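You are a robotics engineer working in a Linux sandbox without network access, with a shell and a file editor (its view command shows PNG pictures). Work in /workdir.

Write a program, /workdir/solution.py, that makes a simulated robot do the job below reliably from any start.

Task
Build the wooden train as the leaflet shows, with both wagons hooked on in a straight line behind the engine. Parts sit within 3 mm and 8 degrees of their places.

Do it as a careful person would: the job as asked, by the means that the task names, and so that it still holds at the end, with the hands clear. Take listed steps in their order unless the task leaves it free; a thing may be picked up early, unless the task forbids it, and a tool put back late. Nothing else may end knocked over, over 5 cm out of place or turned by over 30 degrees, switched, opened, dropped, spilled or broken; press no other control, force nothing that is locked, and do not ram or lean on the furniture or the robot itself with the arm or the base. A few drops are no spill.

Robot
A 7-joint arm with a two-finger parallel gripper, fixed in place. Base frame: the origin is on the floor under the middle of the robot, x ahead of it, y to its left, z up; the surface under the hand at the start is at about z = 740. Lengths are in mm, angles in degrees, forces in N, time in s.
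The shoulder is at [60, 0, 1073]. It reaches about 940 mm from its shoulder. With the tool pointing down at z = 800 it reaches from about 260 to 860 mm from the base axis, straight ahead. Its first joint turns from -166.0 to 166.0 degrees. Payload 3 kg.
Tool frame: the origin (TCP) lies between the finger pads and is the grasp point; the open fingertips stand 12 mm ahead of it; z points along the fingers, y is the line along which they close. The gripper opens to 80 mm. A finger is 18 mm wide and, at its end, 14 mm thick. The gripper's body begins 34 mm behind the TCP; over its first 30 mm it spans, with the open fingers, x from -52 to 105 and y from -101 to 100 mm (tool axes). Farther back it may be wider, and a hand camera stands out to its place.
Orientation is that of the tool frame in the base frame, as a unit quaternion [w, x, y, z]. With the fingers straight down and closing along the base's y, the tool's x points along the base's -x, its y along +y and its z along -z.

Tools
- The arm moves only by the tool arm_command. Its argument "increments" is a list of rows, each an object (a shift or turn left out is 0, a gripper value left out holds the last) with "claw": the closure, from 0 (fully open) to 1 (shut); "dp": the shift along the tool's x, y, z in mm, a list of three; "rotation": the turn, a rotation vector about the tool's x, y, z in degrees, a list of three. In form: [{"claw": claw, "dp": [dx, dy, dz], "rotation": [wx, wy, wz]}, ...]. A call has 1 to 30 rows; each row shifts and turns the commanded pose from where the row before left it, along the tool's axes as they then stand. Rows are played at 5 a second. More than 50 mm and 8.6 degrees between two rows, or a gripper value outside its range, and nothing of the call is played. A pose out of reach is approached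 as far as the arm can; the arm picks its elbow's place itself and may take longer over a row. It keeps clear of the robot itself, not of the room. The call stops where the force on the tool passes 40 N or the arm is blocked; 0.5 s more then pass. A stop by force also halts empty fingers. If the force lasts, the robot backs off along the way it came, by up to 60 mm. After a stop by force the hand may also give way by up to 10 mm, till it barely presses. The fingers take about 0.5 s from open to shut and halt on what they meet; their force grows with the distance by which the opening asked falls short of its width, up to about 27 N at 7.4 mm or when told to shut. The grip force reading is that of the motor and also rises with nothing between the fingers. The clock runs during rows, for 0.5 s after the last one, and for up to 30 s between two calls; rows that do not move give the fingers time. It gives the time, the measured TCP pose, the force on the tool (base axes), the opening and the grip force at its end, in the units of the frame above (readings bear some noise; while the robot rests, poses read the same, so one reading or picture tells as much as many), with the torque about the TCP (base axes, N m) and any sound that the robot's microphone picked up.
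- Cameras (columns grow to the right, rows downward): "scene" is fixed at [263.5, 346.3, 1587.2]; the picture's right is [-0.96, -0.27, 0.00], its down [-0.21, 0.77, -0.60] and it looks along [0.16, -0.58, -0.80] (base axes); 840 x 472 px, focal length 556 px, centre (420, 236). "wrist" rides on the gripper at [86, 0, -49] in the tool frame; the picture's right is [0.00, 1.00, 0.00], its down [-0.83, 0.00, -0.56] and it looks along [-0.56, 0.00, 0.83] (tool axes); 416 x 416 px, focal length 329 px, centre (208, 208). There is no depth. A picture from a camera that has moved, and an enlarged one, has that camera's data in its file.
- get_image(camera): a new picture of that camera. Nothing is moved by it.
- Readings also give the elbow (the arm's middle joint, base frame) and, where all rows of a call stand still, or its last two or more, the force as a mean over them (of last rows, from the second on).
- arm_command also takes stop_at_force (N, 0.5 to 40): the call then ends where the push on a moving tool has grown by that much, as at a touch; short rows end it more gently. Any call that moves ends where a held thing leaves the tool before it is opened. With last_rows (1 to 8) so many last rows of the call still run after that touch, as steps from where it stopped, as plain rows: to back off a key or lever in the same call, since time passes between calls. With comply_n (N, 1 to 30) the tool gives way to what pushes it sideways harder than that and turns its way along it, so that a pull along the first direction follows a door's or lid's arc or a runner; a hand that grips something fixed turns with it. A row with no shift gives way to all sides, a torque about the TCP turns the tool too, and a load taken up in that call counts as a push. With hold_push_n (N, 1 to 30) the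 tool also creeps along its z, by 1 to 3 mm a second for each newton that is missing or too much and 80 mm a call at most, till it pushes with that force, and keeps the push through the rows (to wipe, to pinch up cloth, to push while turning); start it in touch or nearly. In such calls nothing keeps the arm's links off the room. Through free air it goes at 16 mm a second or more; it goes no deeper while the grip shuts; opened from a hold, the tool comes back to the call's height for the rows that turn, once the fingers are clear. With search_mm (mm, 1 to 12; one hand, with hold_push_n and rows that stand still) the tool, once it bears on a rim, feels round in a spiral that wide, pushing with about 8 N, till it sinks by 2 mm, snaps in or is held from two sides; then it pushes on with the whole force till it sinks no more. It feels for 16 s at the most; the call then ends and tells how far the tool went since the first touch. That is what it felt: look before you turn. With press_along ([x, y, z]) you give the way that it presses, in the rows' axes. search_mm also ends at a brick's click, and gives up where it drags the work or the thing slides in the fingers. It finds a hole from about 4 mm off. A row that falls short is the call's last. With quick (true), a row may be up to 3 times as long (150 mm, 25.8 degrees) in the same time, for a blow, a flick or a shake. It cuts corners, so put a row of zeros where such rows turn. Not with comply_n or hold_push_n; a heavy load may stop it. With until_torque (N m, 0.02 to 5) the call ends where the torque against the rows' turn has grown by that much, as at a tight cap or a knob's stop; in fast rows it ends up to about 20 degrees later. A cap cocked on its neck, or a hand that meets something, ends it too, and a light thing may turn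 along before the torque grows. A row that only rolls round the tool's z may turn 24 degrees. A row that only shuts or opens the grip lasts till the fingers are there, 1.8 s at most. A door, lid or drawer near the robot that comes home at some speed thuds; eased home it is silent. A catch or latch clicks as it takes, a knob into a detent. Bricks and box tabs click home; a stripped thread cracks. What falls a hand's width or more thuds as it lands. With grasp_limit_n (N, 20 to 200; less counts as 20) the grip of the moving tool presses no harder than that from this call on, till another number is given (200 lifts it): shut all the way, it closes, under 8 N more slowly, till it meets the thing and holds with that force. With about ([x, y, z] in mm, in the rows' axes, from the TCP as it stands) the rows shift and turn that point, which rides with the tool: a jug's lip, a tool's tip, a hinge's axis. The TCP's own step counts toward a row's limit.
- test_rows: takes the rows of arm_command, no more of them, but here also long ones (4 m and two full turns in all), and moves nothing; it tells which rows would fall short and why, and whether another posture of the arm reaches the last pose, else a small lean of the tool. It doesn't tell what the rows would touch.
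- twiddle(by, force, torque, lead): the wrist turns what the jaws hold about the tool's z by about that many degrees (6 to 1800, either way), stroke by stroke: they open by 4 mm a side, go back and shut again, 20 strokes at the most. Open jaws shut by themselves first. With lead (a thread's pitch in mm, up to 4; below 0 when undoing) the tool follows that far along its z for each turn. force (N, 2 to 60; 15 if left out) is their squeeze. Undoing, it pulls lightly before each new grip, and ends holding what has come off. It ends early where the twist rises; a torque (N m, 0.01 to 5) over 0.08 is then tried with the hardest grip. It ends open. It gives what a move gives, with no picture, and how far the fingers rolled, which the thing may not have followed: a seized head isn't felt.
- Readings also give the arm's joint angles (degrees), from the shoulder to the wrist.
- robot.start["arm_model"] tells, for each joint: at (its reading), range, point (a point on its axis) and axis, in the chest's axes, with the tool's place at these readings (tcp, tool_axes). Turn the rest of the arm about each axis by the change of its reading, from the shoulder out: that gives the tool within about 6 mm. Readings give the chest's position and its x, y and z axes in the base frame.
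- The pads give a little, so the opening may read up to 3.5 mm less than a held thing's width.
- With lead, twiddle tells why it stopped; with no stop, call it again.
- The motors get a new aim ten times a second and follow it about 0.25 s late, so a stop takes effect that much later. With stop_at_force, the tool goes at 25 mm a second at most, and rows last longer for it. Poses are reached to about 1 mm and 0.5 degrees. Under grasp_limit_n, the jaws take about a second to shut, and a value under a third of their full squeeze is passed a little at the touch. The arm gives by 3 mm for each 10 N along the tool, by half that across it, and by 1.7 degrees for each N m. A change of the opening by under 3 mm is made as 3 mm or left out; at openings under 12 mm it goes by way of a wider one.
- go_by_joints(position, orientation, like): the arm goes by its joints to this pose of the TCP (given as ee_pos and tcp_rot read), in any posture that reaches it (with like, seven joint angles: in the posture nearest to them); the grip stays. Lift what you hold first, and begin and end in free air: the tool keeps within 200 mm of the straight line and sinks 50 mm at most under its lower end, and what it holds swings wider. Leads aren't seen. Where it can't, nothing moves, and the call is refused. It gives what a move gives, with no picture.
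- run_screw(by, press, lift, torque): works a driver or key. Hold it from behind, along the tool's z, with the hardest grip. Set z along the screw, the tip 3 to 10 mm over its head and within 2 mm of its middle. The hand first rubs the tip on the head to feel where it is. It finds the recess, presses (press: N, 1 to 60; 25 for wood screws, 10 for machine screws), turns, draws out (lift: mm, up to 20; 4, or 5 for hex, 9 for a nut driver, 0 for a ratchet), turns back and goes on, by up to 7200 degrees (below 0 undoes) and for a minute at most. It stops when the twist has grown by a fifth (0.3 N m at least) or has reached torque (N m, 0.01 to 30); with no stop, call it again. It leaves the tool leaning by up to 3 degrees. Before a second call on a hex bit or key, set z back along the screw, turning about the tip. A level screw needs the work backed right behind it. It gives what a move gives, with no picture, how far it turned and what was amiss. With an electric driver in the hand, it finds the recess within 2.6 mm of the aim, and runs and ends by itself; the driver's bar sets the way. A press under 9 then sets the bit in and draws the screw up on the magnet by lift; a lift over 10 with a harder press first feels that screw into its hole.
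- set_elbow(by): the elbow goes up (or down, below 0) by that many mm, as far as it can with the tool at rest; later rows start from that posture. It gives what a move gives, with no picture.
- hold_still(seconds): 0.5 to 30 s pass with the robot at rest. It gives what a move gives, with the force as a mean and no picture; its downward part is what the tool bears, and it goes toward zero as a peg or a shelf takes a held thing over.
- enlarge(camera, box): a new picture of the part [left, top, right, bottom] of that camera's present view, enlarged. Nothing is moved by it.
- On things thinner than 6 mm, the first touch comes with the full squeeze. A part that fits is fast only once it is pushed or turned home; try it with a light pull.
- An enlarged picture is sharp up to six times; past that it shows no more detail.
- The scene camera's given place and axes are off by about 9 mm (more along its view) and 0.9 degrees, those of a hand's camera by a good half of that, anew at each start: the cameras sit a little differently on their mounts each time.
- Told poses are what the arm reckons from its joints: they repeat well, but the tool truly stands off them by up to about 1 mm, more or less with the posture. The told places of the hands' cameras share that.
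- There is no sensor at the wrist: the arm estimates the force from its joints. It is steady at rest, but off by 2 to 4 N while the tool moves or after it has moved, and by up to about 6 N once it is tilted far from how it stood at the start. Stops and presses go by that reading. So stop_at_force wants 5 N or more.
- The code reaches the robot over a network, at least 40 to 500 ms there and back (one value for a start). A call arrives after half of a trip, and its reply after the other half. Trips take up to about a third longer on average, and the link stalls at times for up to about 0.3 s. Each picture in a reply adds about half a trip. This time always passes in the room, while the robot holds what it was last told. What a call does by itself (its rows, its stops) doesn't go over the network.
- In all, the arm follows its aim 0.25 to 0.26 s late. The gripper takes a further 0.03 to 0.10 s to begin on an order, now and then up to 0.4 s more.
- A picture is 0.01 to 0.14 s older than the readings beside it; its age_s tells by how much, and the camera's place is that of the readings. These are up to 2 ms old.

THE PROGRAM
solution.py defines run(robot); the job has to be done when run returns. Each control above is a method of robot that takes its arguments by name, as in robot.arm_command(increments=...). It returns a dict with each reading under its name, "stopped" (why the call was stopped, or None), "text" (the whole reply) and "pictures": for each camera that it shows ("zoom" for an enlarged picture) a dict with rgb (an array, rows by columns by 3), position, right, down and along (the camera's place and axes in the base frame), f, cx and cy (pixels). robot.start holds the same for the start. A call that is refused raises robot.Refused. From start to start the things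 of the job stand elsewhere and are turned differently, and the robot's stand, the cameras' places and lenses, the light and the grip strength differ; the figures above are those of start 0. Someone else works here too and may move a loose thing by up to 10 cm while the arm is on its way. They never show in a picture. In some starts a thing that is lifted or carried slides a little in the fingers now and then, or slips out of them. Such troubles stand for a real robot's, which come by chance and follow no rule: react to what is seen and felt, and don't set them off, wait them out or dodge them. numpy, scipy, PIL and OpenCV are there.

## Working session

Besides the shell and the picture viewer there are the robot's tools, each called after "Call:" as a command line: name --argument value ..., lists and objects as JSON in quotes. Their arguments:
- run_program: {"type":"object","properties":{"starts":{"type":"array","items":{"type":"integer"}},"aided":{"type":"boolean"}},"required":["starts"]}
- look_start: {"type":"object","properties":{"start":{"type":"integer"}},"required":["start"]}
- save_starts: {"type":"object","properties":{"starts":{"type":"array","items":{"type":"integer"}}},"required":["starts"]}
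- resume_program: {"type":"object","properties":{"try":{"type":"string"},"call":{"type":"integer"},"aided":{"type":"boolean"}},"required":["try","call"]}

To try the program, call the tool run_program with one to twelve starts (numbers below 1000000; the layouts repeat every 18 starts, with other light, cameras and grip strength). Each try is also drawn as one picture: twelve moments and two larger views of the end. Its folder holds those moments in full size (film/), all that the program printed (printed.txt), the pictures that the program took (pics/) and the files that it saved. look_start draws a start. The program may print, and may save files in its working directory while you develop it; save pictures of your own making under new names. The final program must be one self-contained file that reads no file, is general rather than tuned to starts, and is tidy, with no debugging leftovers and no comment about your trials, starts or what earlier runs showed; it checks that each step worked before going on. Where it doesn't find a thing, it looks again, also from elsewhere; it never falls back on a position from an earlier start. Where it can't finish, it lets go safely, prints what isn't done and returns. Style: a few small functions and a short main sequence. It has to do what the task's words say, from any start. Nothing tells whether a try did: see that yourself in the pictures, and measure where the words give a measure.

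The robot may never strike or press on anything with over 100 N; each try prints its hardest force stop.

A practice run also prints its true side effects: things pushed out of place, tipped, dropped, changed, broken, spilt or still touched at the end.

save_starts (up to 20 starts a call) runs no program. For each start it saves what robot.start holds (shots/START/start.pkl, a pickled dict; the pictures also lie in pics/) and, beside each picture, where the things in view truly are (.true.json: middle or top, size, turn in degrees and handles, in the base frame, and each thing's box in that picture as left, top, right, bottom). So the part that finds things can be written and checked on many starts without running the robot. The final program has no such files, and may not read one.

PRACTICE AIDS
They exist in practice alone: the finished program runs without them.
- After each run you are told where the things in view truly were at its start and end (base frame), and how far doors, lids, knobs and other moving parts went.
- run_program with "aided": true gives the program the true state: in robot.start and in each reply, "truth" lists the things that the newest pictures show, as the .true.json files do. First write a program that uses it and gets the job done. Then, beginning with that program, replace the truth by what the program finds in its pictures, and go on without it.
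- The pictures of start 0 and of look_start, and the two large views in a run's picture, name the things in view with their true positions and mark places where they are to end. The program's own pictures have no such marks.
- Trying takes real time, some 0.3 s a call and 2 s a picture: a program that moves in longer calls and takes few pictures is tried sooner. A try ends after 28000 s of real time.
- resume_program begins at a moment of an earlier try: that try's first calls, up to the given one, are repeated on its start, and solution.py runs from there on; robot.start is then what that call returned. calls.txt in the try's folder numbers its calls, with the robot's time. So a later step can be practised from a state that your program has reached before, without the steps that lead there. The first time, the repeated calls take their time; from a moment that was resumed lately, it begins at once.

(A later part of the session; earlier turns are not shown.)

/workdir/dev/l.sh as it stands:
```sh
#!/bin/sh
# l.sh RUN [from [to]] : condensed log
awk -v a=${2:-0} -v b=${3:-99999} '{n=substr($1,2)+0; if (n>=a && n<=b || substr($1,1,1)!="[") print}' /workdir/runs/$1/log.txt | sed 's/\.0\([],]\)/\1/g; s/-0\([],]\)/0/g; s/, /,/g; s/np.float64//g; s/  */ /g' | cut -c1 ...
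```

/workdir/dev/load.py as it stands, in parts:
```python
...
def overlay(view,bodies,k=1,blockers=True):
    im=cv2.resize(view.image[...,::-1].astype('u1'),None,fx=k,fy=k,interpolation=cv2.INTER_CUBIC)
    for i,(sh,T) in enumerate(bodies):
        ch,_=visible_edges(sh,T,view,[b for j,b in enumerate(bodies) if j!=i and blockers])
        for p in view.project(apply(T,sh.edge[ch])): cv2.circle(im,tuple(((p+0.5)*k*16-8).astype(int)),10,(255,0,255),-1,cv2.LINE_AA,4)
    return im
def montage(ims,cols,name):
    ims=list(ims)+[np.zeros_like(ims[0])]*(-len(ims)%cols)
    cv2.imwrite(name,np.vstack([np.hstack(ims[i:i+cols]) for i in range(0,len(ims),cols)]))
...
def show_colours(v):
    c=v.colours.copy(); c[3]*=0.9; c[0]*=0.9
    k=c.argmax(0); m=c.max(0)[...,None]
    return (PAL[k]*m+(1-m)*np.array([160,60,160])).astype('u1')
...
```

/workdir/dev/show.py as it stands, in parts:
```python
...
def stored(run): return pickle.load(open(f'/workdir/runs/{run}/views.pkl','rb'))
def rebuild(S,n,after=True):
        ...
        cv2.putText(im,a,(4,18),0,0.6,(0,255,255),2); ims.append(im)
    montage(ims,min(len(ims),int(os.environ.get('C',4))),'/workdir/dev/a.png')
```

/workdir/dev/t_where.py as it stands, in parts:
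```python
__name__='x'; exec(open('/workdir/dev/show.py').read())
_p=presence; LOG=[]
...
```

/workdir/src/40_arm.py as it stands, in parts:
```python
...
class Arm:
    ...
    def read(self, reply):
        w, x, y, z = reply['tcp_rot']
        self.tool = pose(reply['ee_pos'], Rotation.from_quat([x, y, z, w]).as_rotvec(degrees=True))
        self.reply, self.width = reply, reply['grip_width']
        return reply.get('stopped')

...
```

```bash
cd /workdir; for s in 9 1 16 17; do echo == $s; W=150 dev/l.sh 054_start$s | grep "EXP\|TROUBLE\|ASTRAY\|STOPPED\|PARK\|SOUND"; done
```

```text
== 9
[125 t207] EXP dome hover 1 off [-0.2,0,0.4,0.1,-0.1] k 5 F 1.0 az 0 tilt [5] OK
[154 t241] EXP dome press 1 off [0.2,0 -0.8,-0.4,0.2] k 2 F 0.4 az 1 tilt [7] OK
[172 t266] EXP dome base -1 off [-0.8,0.6,-0.8,-0.3,0] k 0 F 2.1 az 0 tilt [6] OK
[191 t291] EXP dome base -1 off [-0.4,1,-0.2,0,-0.1] k 0 F 1.6 az 0 tilt [3] OK
[210 t317] EXP dome base -1 off [-0.5,0.8,-0.3,-0.1,0 k 0 F 1.3 az 0 tilt [3] OK
[243 t354] EXP dome hover 1 off [-0.1,-0.1,0.3,-0.2,-0.2] k 5 F 0.4 az 0 tilt [8] OK
[272 t387] EXP dome press 1 off [0.1,0.2,-0.5,-0.3,0 k 3 F 4.1 az 0 tilt [7] OK
[306 t422] SOUND heard: thud
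[308 t426] EXP dome hover -1 off [0.4,0.1,1.1,0,0] k 6 F 1.4 az 0 tilt [90] POP [False]
[314 t444] ASTRAY dome False
[353 t519] MOVE 3 orange block PARK cost 5 grip [0,0,25] 40 from [-43,572,765,41,0,0] to [-8,413,765,0,0,0]
[371 t550] MOVE 3 dome PARK cost 50 grip [-6,0,28] 22 from [-39,600,757,-36,20,-14] to [-37,455,768,-30,-52,30]
[413 t618] EXP dome hover -1 off [-0.3,0,0.5,-0.3,-0.1] k 1 F 4.0 az -1 tilt [6] OK
[457 t665] EXP dome along -1 off [0,-0.4,1.1,-0.3,0 k 6 F -0.1 az 0 tilt [7] OK
[492 t703] EXP dome press -1 off [-0.8,0,0.1,-0.2,0.3] k 6 F 3.7 az 0 tilt [6] OK
[521 t737] EXP dome side -1 off [0 0.2,1,0.2,-0.2] k 3 F 7.3 az 0 tilt [8] OK
[560 t779] EXP dome side 1 off [0 0.5,1.5,0.4,-0.2] k 6 F 18.9 az 0 tilt [8] OK
[567 t789] STOPPED arm_command stopped in row 1: the force on the tool passed its limit at 40 N (the readings are from after the stop); the commanded 
[568 t791] TROUBLE the fingers missed the dome v248 [0.52,0.57] [0.9]
[568 t791] EXP miss at closing True
[579 t819] TROUBLE the dome is not where it was v252 [0.12] [0]
[589 t845] TROUBLE the dome is not where it was v256 [0.18] [0]
[599 t872] TROUBLE the dome is not where it was v260 [0.11] [0]
[609 t898] TROUBLE the dome is not where it was v264 [0.17] [0]
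== 1
[124 t196] EXP dome along -1 off [0,0.1,0.1,0.4,-0.2] k 3 F 0.2 az 180 tilt [8] OK
[159 t234] EXP dome hover -1 off [-1.1,0.1,0.1,0.2,0.3] k 6 F 0.0 az 0 tilt [73] POP [False]
[199 t289] EXP chimney hover -1 off [-1,0.6,2.2,0.5,2.4] k 6 F 27.3 az 0 tilt [54,8] POP [False,True]
[205 t304] ASTRAY dome False
[238 t358] MOVE 3 dome PARK cost 54 grip [-6,0,23] 22 from [5,248,757,11,-24,-4] to [18,389,757,-43,-18,16]
[256 t384] MOVE 3 dome PARK cost 48 grip [-6,0,28] 22 from [18,394,757,138,-18,16] to [23,410,768,135,42,-43]
[276 t417] TROUBLE the dome is not where it was v120 [0] [0]
[292 t455] MOVE 3 dome PARK cost 47 grip [-4,0,21] 22 from [18,468,755,-33,0,0] to [14,458,755,93,0 0]
[310 t486] MOVE 3 dome PARK cost 48 grip [-6,0,28] 22 from [13,457,757,93,-1,24] to [17,458,768,90,0 -60]
[362 t547] EXP dome hover 1 off [-0.1,0.2,0.7,0.2,-0.2] k 3 F 0.9 az 0 tilt [8] OK
[401 t581] EXP dome press -1 off [0.1,0.3,0.2,0.1,-0.2] k 3 F 2.8 az 0 tilt [8] OK
[433 t610] EXP dome along -1 off [-0.4,0.4,0.7,-0.1,-0.1] k 6 F 0.3 az 0 tilt [8] OK
[433 t610] TROUBLE the engine is not where it was v188 [0.28] [0.69]
[522 t766] TROUBLE cannot find: engine v230 [0.5,0.32] [0,0]
[610 t922] TROUBLE cannot find: engine v272 [0.47,0.32] [0,0]
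[725 t1117] STOPPED arm_command stopped in row 5: the held thing left the tool; the commanded pose is now the measured one [-2.2,-0.1,1.3] 0.0
[725 t1118] TROUBLE the arm stopped: stopped in row 5: the held thing left the tool; the commanded pose is now the measured one v323 [0.95] [0.99]
[809 t1258] STOPPED arm_command stopped in row 10: the held thing left the tool; the commanded pose is now the measured one [-1.4,0.4,0.2] 0.0
[809 t1258] SOUND heard: thud
[809 t1261] TROUBLE the arm stopped: stopped in row 10: the held thing left the tool; the commanded pose is now the measured one v353 [0.93] [0.83]
== 16
[116 t169] EXP dome hover -1 off [0 0 0.7,-0.1,-0.1] k 0 F -0.2 az 0 tilt [8] OK
[143 t192] EXP dome press 1 off [-0.1,0,0.3,-0.1,-0.1] k 2 F 1.8 az 0 tilt [7] OK
[177 t219] EXP dome hover -1 off [0.4,0.2,1.1,0 0 k 6 F 0.3 az 0 tilt [8] OK
[177 t219] TROUBLE the engine is not where it was v77 [0.35] [0.73]
[222 t271] EXP chimney hover 1 off [-0.1,0,0.7,-1.4,1.2] k 3 F 0.4 az -1 tilt [8,0] POP [True,False]
[229 t286] TROUBLE the engine is not where it was v101 [0.08] [0.03]
[243 t318] MOVE 5 teal block PARK cost 3 grip [0,0,16] 40 from [15,545,756,72,0,0] to [8,459,756,0,0,0]
[361 t499] TROUBLE the plank is not where it was v151 [0.03] [0.23]
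[394 t558] MOVE 11 churn PARK cost 2 grip [0,0,27] 26 from [9,634,767,126,0 0] to [7,503,767,90,0,0]
== 17
[129 t204] EXP dome hover -1 off [-0.1,-0.6,0.3,0.3,0.2] k 6 F -1.0 az 0 tilt [8] OK
[155 t232] EXP dome hover -1 off [0.2,-0.1,0.2,0.3,-0.1] k 1 F -0.6 az 0 tilt [8] OK
[190 t267] EXP dome side 1 off [-0.3,0.4,0.9,1.1,-15.6] k 6 F 11.0 az -2 tilt [47] POP [False]
[198 t287] TROUBLE the engine is not where it was v87 [0.28] [0.63]
[243 t363] EXP chimney hover -1 off [-0.1,-0.1,0.4,0.5,0.2] k 3 F -0.5 az 0 tilt [90,8] POP [False,True]
[249 t378] ASTRAY dome False
[262 t415] MOVE 3 churn PARK cost 0 grip [0,0,27] 26 from [32,482,767,12,0,0] to [28,460,767,15,0,0]
[285 t446] MOVE 3 white ring PARK cost 0 grip [0,0,16] 34 from [40,461,756,140,0 0] to [16,454,756,135,0 0]
[304 t478] MOVE 3 dome PARK cost 64 grip [-6,0,28] 22 from [43,432,757,194,-23,-6] to [43,406,768,150,52,-30]
[349 t541] EXP dome side 1 off [-0.1,0.2,-0.2,0.4,-0.3] k 1 F 4.0 az -1 tilt [6] OK
[356 t551] SOUND heard: thud
[393 t583] EXP dome hover 1 off [0 0.2,0.9,1.4,-0.5] k 6 F -2.6 az 0 tilt [8] OK
[428 t618] EXP dome side -1 off [0.4,0.2,0.1,0.2,0 k 6 F -1.3 az 0 tilt [8] OK
[454 t645] EXP dome hover 1 off [-0.1,0.1,0.7,0.3,0] k 2 F -1.5 az 0 tilt [8] OK
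[476 t670] EXP dome along 1 off [-0.2,-0.2,1,0.6,0.1] k 0 F -1.4 az 0 tilt [8] OK
[510 t703] EXP dome along 1 off [0.3,-0.5,0.8,0.3,0.2] k 6 F -0.9 az 1 tilt [8] OK
[553 t743] EXP dome side 1 off [0,-0.3,0.2,0.3,0.1] k 6 F 1.9 az 0 tilt [8] OK
[585 t773] SOUND heard: thud
[587 t776] EXP dome along 1 off [-0.2,-0.4,0 0.3,0 k 6 F -2.0 az 0 tilt [151] POP [False]
[593 t791] ASTRAY chimney False
[593 t791] ASTRAY dome False
[613 t846] TROUBLE no way to move the plank v273 [0.3,0.55] [0.64,0.63]
[620 t866] TROUBLE no way to move the plank v276 [0.71,0.5] [0.63,0.68]
[627 t883] TROUBLE no way to move the plank v279 [0.7,0.53] [0.62,0.69]
[634 t901] TROUBLE no way to move the plank v282 [0.62,0.53] [0.64,0.67]
[641 t919] TROUBLE no way to move the plank v285 [0.62,0.49] [0.62,0.65]
```

```bash
cd /workdir && cat > /tmp/m.py <<'EOF'
__name__='x'; exec(open('/workdir/dev/show.py').read())
ims=[]
for a in sys.argv[1:]:
    run,ns=a.split(':'); S=stored(run)
    for b in ns.split(','):
        n=int(b.rstrip('rcb')); v,B,H,e=rebuild(S,n,after=b[-1]!='b'); k=float(os.environ.get('K',1))
        im=cv2.resize(show_colours(v),None,fx=k,fy=k) if b[-1]=='c' else overlay(v,[] if b[-1]=='r' else B+([H] if H else []),k)
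        cv2.putText(im,run[-2:]+':'+b,(4,18),0,0.6,(0,255,255),2); ims.append(im)
montage(ims,min(len(ims),int(os.environ.get('C',4))),'/workdir/dev/a.png')
EOF
cp /tmp/m.py dev/m.py; python3 dev/m.py 054_start1:188b 054_start16:77b,98b,101b 054_start9:247b,252b 054_start17:87b,273b; W=170 dev/l.sh 054_start16 215 232; W=170 dev/l.sh 054_start9 560 570
```

```text
[215 t266] move [0.6,1.3,13.7,0 0,0] err [0.5,0.5,0.8,0,0.2,0] F [0.8,-0.4,1] 
[216 t266] hold v95 [0,0,0 0,0 0] hidden
[217 t267] move [0 -2.9,-13.4,0 0,0] err [0.2,0.3,0.3,-0.1,0.1,0.1] F [1.9,-0.7,0.4] 
[218 t267] hold v96 [0,0,0 0,0 0] sup 0.38/0.15 n 28 sh 0.61 w 22.7
[219 t267] hold v97 [0,0,0 0,0 0] sup 0.36/0.16 n 28 sh 0.60 w 22.7
[220 t269] jaws 37 36.7 0.1
[221 t271] move [14.6,-1.5,-67.4,0 0,0] err [0.5,0.2,0.1,-0.1,0.1,0.1] F [0.4,-1.1,-0.5] 
[222 t271] EXP chimney hover 1 off [-0.1,0,0.7,-1.4,1.2] k 3 F 0.4 az -1 tilt [8,0] POP [True,False]
[224 t276] travel [45,583,915,175,0 0] err [-0.1,-0.2,-0.3,0,-0.1,0.1] j [43.7,17.7,0.9,119.7,-0.4,42.7,-174.4]
[226 t283] travel [45,519,915,-6,0,0 err [-0.4,0.8,0.1,-0.1,-0.1,0 j [63.2,9.1,-17.8,133.3,4.6,37.9,2.8]
[228 t286] travel [48,533,915,-58,0,0 err [0.8,0.3,0,0 -0.2,0] j [72.1,11.7,-24.2,130.4,7.3,39.1,53.5]
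[229 t286] TROUBLE the engine is not where it was v101 [0.08] [0.03]
[230 t288] jaws 80 80.0 0.2
[231 t291] travel [48,491,992,0 -15,0] err [-0.2,0.6,0.1,-0.2,0 0.1] j [68.3,4.4,-20.8,123.4,1.9,67.5,-1.2]
 File "solution.py",line 1777,in run
 try: _run(_Rob(robot))
 ~~~~^^^^^^^^^^^^^
 File "solution.py",line 1845,in _run
 n=len(_RES); advance(hand,False); troubled=False
 ~~~~~~~^^^^^^^^^^^^
 File "solution.py",line 1658,in advance
 move,final = hand.layout.next_move()
 ~~~~~~~~~~~~~~~~~~~~~^^
 File "solution.py",line 1724,in new
 r=old(*a,**k)
 File "solution.py",line 1188,in next_move
 step,loose = self.todo[0],[thing for thing in self.things if thing.loose]
 ~~~~~~~~~^^^
IndexError: list index out of range

[560 t779] EXP dome side 1 off [0 0.5,1.5,0.4,-0.2] k 6 F 18.9 az 0 tilt [8] OK
[560 t779] locate engine v[246] [0.2,-0.4,0.3,-0.2,-0.1,0.1] sup [0.75] ov [0.9] sh 0.93
[560 t779] MOVE 3 dome seat cost 59 grip [0,0,26] 22 from [-2,614,822,69,0,0] to [-2,614,822,69,0 0
[561 t782] jaws 35 35.0 0.0
[562 t783] travel [-2,614,909,69,0,0] err [-0.2,-0.3,2.6,-0.1,-0.1,-0.1] j [-14.5,23.6,13.3,112.9,-7.2,44.1,-64.6]
[564 t785] close [0.2,0.2,55,0 0,0] err [-0.7,-0.4,2.3,-0.1,-0.1,-0.1]
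[566 t789] descend 32.0 fix [0 0,0 0 0,0 err [-0.6,-0.6,2.7,-0.1,-0.1,-0.1] F [-0.9,3.7,2.6]
[567 t789] STOPPED arm_command stopped in row 1: the force on the tool passed its limit at 40 N (the readings are from after the stop); the commanded pose is now the meas
[567 t790] jaws 0 31.0 0.1
[568 t791] jaws 35 35.0 0.1
[568 t791] TROUBLE the fingers missed the dome v248 [0.52,0.57] [0.9]
[568 t791] EXP miss at closing True
[569 t793] move [-0.2,-0.1,-40.6,0 0,0] err [-0.8,-1,2.2,-0.1,-0.1,-0.1] F [-1.6,3,-0.1] 
[570 t794] jaws 80 79.5 0.1
```

View /workdir/dev/a.png

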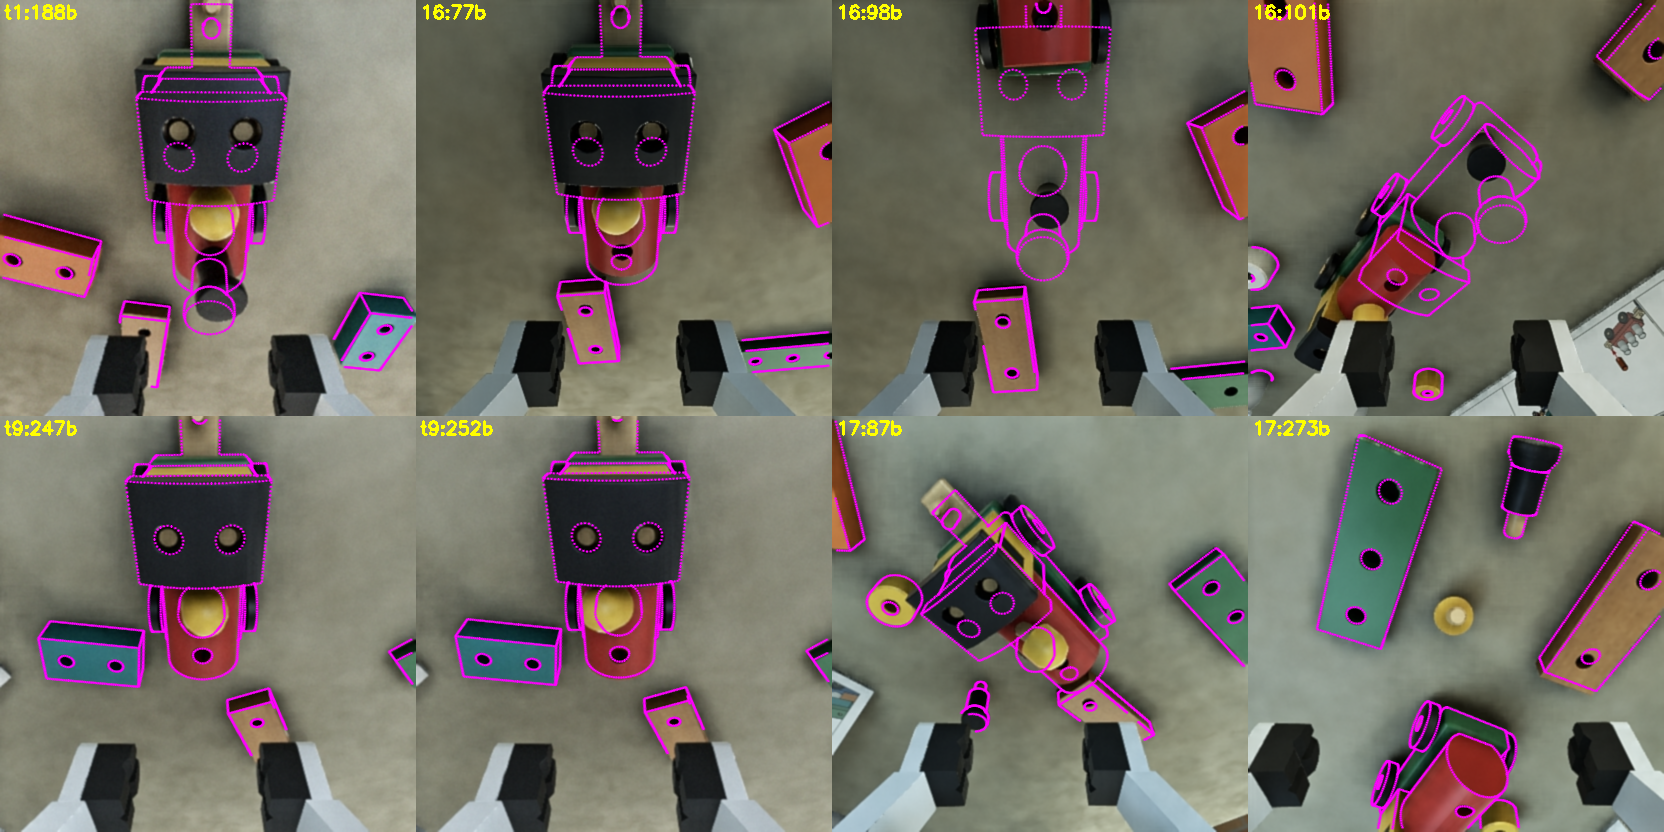

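```bash
cd /workdir && W=190 dev/l.sh 054_start17 593 620 | grep -v travel; echo; W=190 dev/l.sh 054_start1 433 660 | grep "find\|LOST\|TROUBLE" | head -14; echo; W=150 dev/l.sh 054_start1 262 292 | grep -v "travel\|close\|jaws"; W=150 dev/l.sh 054_start1 715 725; W=150 dev/l.sh 054_start1 800 809
```

```text
[593 t791] locate engine v[262,263,264] [0.2,0.4,0.4,0.3,0,0.2] sup [0.56] ov [0.66] sh 1.00
[593 t791] ASTRAY chimney False
[593 t791] ASTRAY dome False
[593 t791] inspected 264 boiler 0.92,cab 0.78,roof 0.82,chimne 0.08,dome 0.05
[594 t797] jaws 80 79.9 0.0
[600 t810] find chimney 3 [(0.8,330,538,747,151,1),(0.54,305,551,785,19,2),(0.54,305,551,785,-161,2)]
[606 t828] find chimney 3 [(0.76,329,538,747,150,1),(0,448,468,785,20,2),(0,448,468,785,-160,2)]
[606 t828] find dome 3 [(0.83,360,488,740,0,0),(0.73,344,506,751,129,1),(0.73,349,510,751,-63,1)]
[613 t846] find dome 3 [(0.64,343,504,751,137,1),(0.62,357,513,751,-78,1),(0.61,352,511,751,-50,1)]
[613 t846] TROUBLE no way to move the plank v273 [0.3,0.55] [0.64,0.63]
[614 t851] jaws 80 79.9 0.0
[620 t866] TROUBLE no way to move the plank v276 [0.71,0.5] [0.63,0.68]

[433 t610] TROUBLE the engine is not where it was v188 [0.28] [0.69]
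[441 t628] LOST engine
[441 t628] find engine 3 [(0.73,563,-129,740,-80,0),(0.72,562,-129,740,-80,0)]
[447 t645] find engine 3 []
[471 t672] find engine 15 [(0.74,563,-129,740,-80,0),(0.73,563,-128,740,-80,0),(0.73,562,-129,740,-80,0)]
[477 t694] find engine 3 []
[514 t735] find engine 33 [(0.74,563,-129,740,-80,0),(0.73,563,-128,740,-80,0),(0.73,562,-129,740,-80,0)]
[522 t766] find engine 3 []
[522 t766] TROUBLE cannot find: engine v230 [0.5,0.32] [0,0]
[529 t781] find engine 3 [(0.74,563,-129,740,-80,0)]
[535 t798] find engine 3 []
[559 t827] find engine 15 [(0.74,563,-129,740,-80,0),(0.73,563,-128,740,-80,0),(0.7,563,-127,740,-80,0)]
[565 t848] find engine 3 []
[602 t889] find engine 33 [(0.74,563,-129,740,-80,0),(0.73,563,-128,740,-80,0),(0.72,563,-128,740,-80,0)]

[263 t400] locate dome v[114,115] [0.5,0.1,-0.6,0.5,0,0] sup [1] ov [0.87] sh 1.00
[264 t403] descend 29.6 fix [-0.3,0.2,0.7,0.2,0 0.5] err [0.2,0 -0.5,-0.1,0,0] F [-1.3,-1,-0.2]
[266 t405] move [-18.3,0 -41.1,0 0 0 err [0.1,0,0.4,-0.1,0,0] F [-0.9,-0.1,-0.1] 
[267 t405] hold v116 [-0.7,0.2,0 -0.1,0 0 sup 0.71/0.71 n 1 sh 0.58 w 20.9
[269 t410] hold v117 [0,0,0 0,0 0 SLID [1.2,0.2,-1.7,0 -4.1,0] sup 1.00/0.57 n 28 sh 0.58 w 20.9
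[271 t411] hold v118 [0,0,0.2,0,0,0 sup 1.00/1.00 n 1 sh 0.54 w 20.9
[272 t414] descend 23 TOUCH 1.4 fix [-0.1,0,0.1,0,0,0 err [1.2,-0.7,-0.7,0.2,0.1,0 F [-0.5,1.3,3]
[273 t414] hold v119 [0 0 0.4,0 0,0] sup 0.96/0.96 n 1 sh 0.54 w 20.9
[273 t414] lowered True dome [0.3,-0.3,-1.3,-0.1,-0.1,0.2]
[275 t417] move [66.3,0,-44.7,0,0,0] err [-0.2,-0.2,-0.1,0.2,0.1,0 F [-0.1,0.2,1.7] 
[276 t417] TROUBLE the dome is not where it was v120 [0] [0]
[277 t419] move [16.9,0,-11.4,0,0,0] err [-0.7,-0.2,0 0.2,0.1,0 F [0.4,-0.5,1] 
[286 t439] LOST dome
[286 t439] find dome 3 [(0.91,526,137,751,-142,1),(0.85,501,142,740,0,0),(0.62,486,149,751,162,1)]
[292 t455] find dome 3 [(0.92,526,136,751,-125,1),(0.53,484,148,751,121,1),(0.46,500,140,740,0,0)]
[292 t455] parking dome 47 [498.6,130.9,751.1,56.9,76.3,-56.9]
[292 t455] MOVE 3 dome PARK cost 47 grip [-4,0,21] 22 from [18,468,755,-33,0,0] to [14,458,755,93,0 0]
[715 t1105] move [-14,0.3,-68.1,0 0 0 err [0.6,0.3,0.1,0.1,0 0 F [-1.5,0,1.1] 
[716 t1105] locate goods wagon v[321] [0.7,-0.5,0.4,-0.1,-0.1,0.2] sup [0.81] ov [0.89] sh 0.95
[716 t1105] load 321 
[716 t1105] MOVE 6 orange block seat cost 30 grip [0,0,25] 40 from [-2,611,765,-7,0,0 to [-27,588,795,126,0,0
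[717 t1107] jaws 53 52.7 0.1
[719 t1110] travel [-2,611,841,-7,0,0 err [0.1,-0.5,0.2,0 -0.1,0.3] j [-3,29.6,0.8,113.9,-0.7,36.4,7.9]
[720 t1110] locate orange block v[322] [1.5,1.5,0.1,0,0,0.6] sup [0.98] ov [0.98] sh 1.00
[721 t1112] close [1.5,-1.5,54.9,0,0 -0.6] err [0.2,-0.1,0.1,0.1,0.1,0
[722 t1112] locate orange block v[322,323] [-0.1,-0.3,-0.2,0 0.1,0 sup [0.95] ov [0.99] sh 1.00
[723 t1115] descend 21.0 fix [0 0.3,0.2,0 -0.1,0] err [-0.2,0.2,0.2,0.1,0.3,-0.1] F [-1.7,0.5,0.4]
[724 t1117] jaws 0 39.2 28.5
[725 t1117] STOPPED arm_command stopped in row 5: the held thing left the tool; the commanded pose is now the measured one [-2.2,-0.1,1.3] 0.0
[725 t1118] move [-0.1,0,-45,0 0,0 err [0.2,0.4,-0.3,0 -0.1,-0.1] F [-2.2,-0.1,1.3] 
[725 t1118] TROUBLE the arm stopped: stopped in row 5: the held thing left the tool; the commanded pose is now the measured one v323 [0.95] [0.99]
[801 t1250] travel [3,332,841,89,0,12] err [-0.2,-0.1,-0.4,-0.1,-0.1,0.1] j [25.3,-4.2,-23,166.4,31.6,20.2,-119]
[802 t1250] locate teal block v[351] [-0.4,0.5,-0.6,0,0,0 sup [0.93] ov [0.96] sh 1.00
[803 t1252] close [11.9,0.5,54.3,0,0,0] err [-0.1,0.2,0.2,-0.1,-0.1,0.1]
[804 t1252] locate teal block v[351,352] [0.3,0.2,0 0,-0.1,0.2] sup [0.84] ov [0.83] sh 1.00
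[805 t1255] descend 21.0 fix [-0.2,0.2,0.1,0 -0.1,-0.1] err [-0.5,-0.1,0,0 0.1,0.2] F [-1,-0.2,0.9]
[806 t1257] jaws 0 39.2 27.8
[807 t1258] move [-9.5,0,-44,0,0 0 err [-0.3,0.2,-0.1,0 0.1,0.2] F [-1.3,-0.5,0.8] 
[808 t1258] hold v353 [0.3,-0.3,0.7,-0.1,0.2,0] sup 0.93/0.93 n 1 sh 0.84 w 39.2
[809 t1258] STOPPED arm_command stopped in row 10: the held thing left the tool; the commanded pose is now the measured one [-1.4,0.4,0.2] 0.0
[809 t1258] SOUND heard: thud
[809 t1261] TROUBLE the arm stopped: stopped in row 10: the held thing left the tool; the commanded pose is now the measured one v353 [0.93] [0.83]
[809 t1261] END 9 real 1103 cpu 137
```

```bash
cd /workdir && python3 dev/m.py 054_start1:119b,120b,121b,191b && echo
```

```text
(no output)
```

View /workdir/dev/a.png

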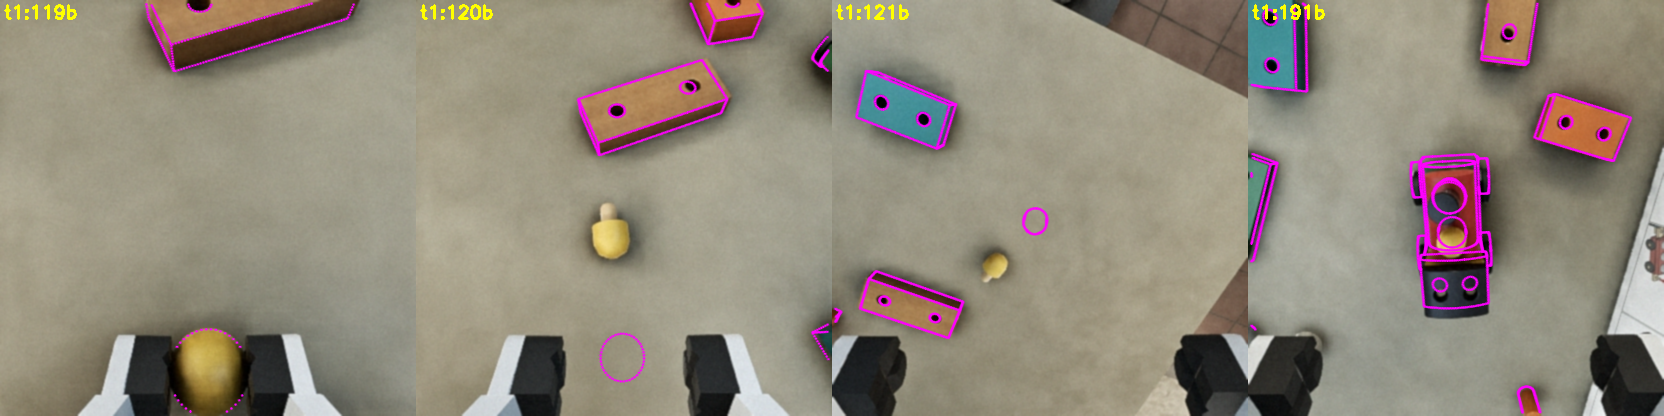

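```bash
cd /workdir && W=150 dev/l.sh 054_start16 194 214 | grep -v "^ \|^$\|Error\|Trace" | grep "hold\|locate\|move"; python3 dev/m.py 054_start16:85b,87b,88b,89b,90b,91b,92b,93b
```

```text
[195 t253] hold v84 [0.2,0.6,0.3,0.5,-0.4,-0.1] sup 0.74/0.74 n 1 sh 0.74 w 23.4
[195 t253] locate engine v[84] [0.7,0,0.4,0.3,0.1,0.3] sup [0.41] ov [0.76] sh 0.96
[197 t255] hold v85 [0.2,0.6,0.3,0.6,-0.3,0] sup 0.74/0.74 n 1 sh 0.74 w 23.4
[197 t255] locate engine v[84,85] [0.9,0.1,-0.2,0.1,0 0] sup [0.41] ov [0.82] sh 0.95
[198 t255] hold v86 [0.2,0.6,0.3,0.6,-0.3,0] sup 0.72/0.72 n 1 sh 0.74 w 23.4
[199 t256] move [-0.9,-0.9,2.9,0 0 0 err [1.4,0.3,0.7,-0.2,0,0.1] F [0.7,-1.3,0.8] 
[200 t256] hold v87 [0.2,0.6,0.3,0.6,-0.3,0] sup 0.74/0.74 n 1 sh 0.74 w 23.4
[201 t257] move [-0.6,0.2,-0.5,0 0,0 err [0.9,0,0.8,-0.2,0,0.1] F [0.2,-1.2,0.3] 
[202 t257] hold v88 [0.2,0.5,0.3,0.5,-0.3,0] sup 0.71/0.71 n 1 sh 0.74 w 23.4
[203 t258] move [0 0.5,-0.1,0 0,0 err [0.4,0.3,0.9,-0.2,0,0.1] F [0.3,-0.5,0.1] 
[204 t258] hold v89 [0.2,0.6,0.3,0.6,-0.3,0] sup 0.74/0.74 n 1 sh 0.74 w 23.4
[205 t260] move [0.7,-0.2,0.1,0 0,0 err [1.1,-0.1,1.1,-0.2,0,0.1] F [0.5,0.1,0.3] 
[206 t260] hold v90 [0.2,0.6,0.3,0.5,-0.3,0 sup 0.71/0.71 n 1 sh 0.74 w 23.4
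[207 t261] move [-0.6,0.2,-0.1,0 0 0] err [0.5,0.2,0.8,-0.2,0,0.1] F [0.7,-0.7,0.8] 
[208 t261] hold v91 [0.2,0.6,0.3,0.6,-0.3,0] sup 0.74/0.74 n 1 sh 0.74 w 23.4
[209 t262] move [0.8,-0.3,0.4,0 0,0 err [0.9,0.1,0.9,-0.2,0,0.1] F [0,-0.8,0.2] 
[210 t262] hold v92 [0.2,0.6,0.3,0.6,-0.3,0] sup 0.76/0.76 n 1 sh 0.74 w 23.4
[211 t263] move [-4.1,0.4,15.5,0 0 0] err [4.2,-0.2,-12.1,-0.2,0,0.1] F [-0.1,-1,2.6] 7
[212 t263] hold v93 [0.2,0.6,0.3,0.6,-0.3,0 sup 0.77/0.77 n 1 sh 0.74 w 23.4
[213 t264] move [-3.2,0.5,13.2,0 0 0] err [0.5,-2.5,-12.5,0.2,-0.3,0.1] F [-2.7,-1.7,25.9] 
[214 t264] hold v94 [0,0,0 0,0 0] SLID [0.6,1.8,1,1.8,-1.7,0 sup 0.65/0.50 n 28 sh 0.76 w 23.5
```

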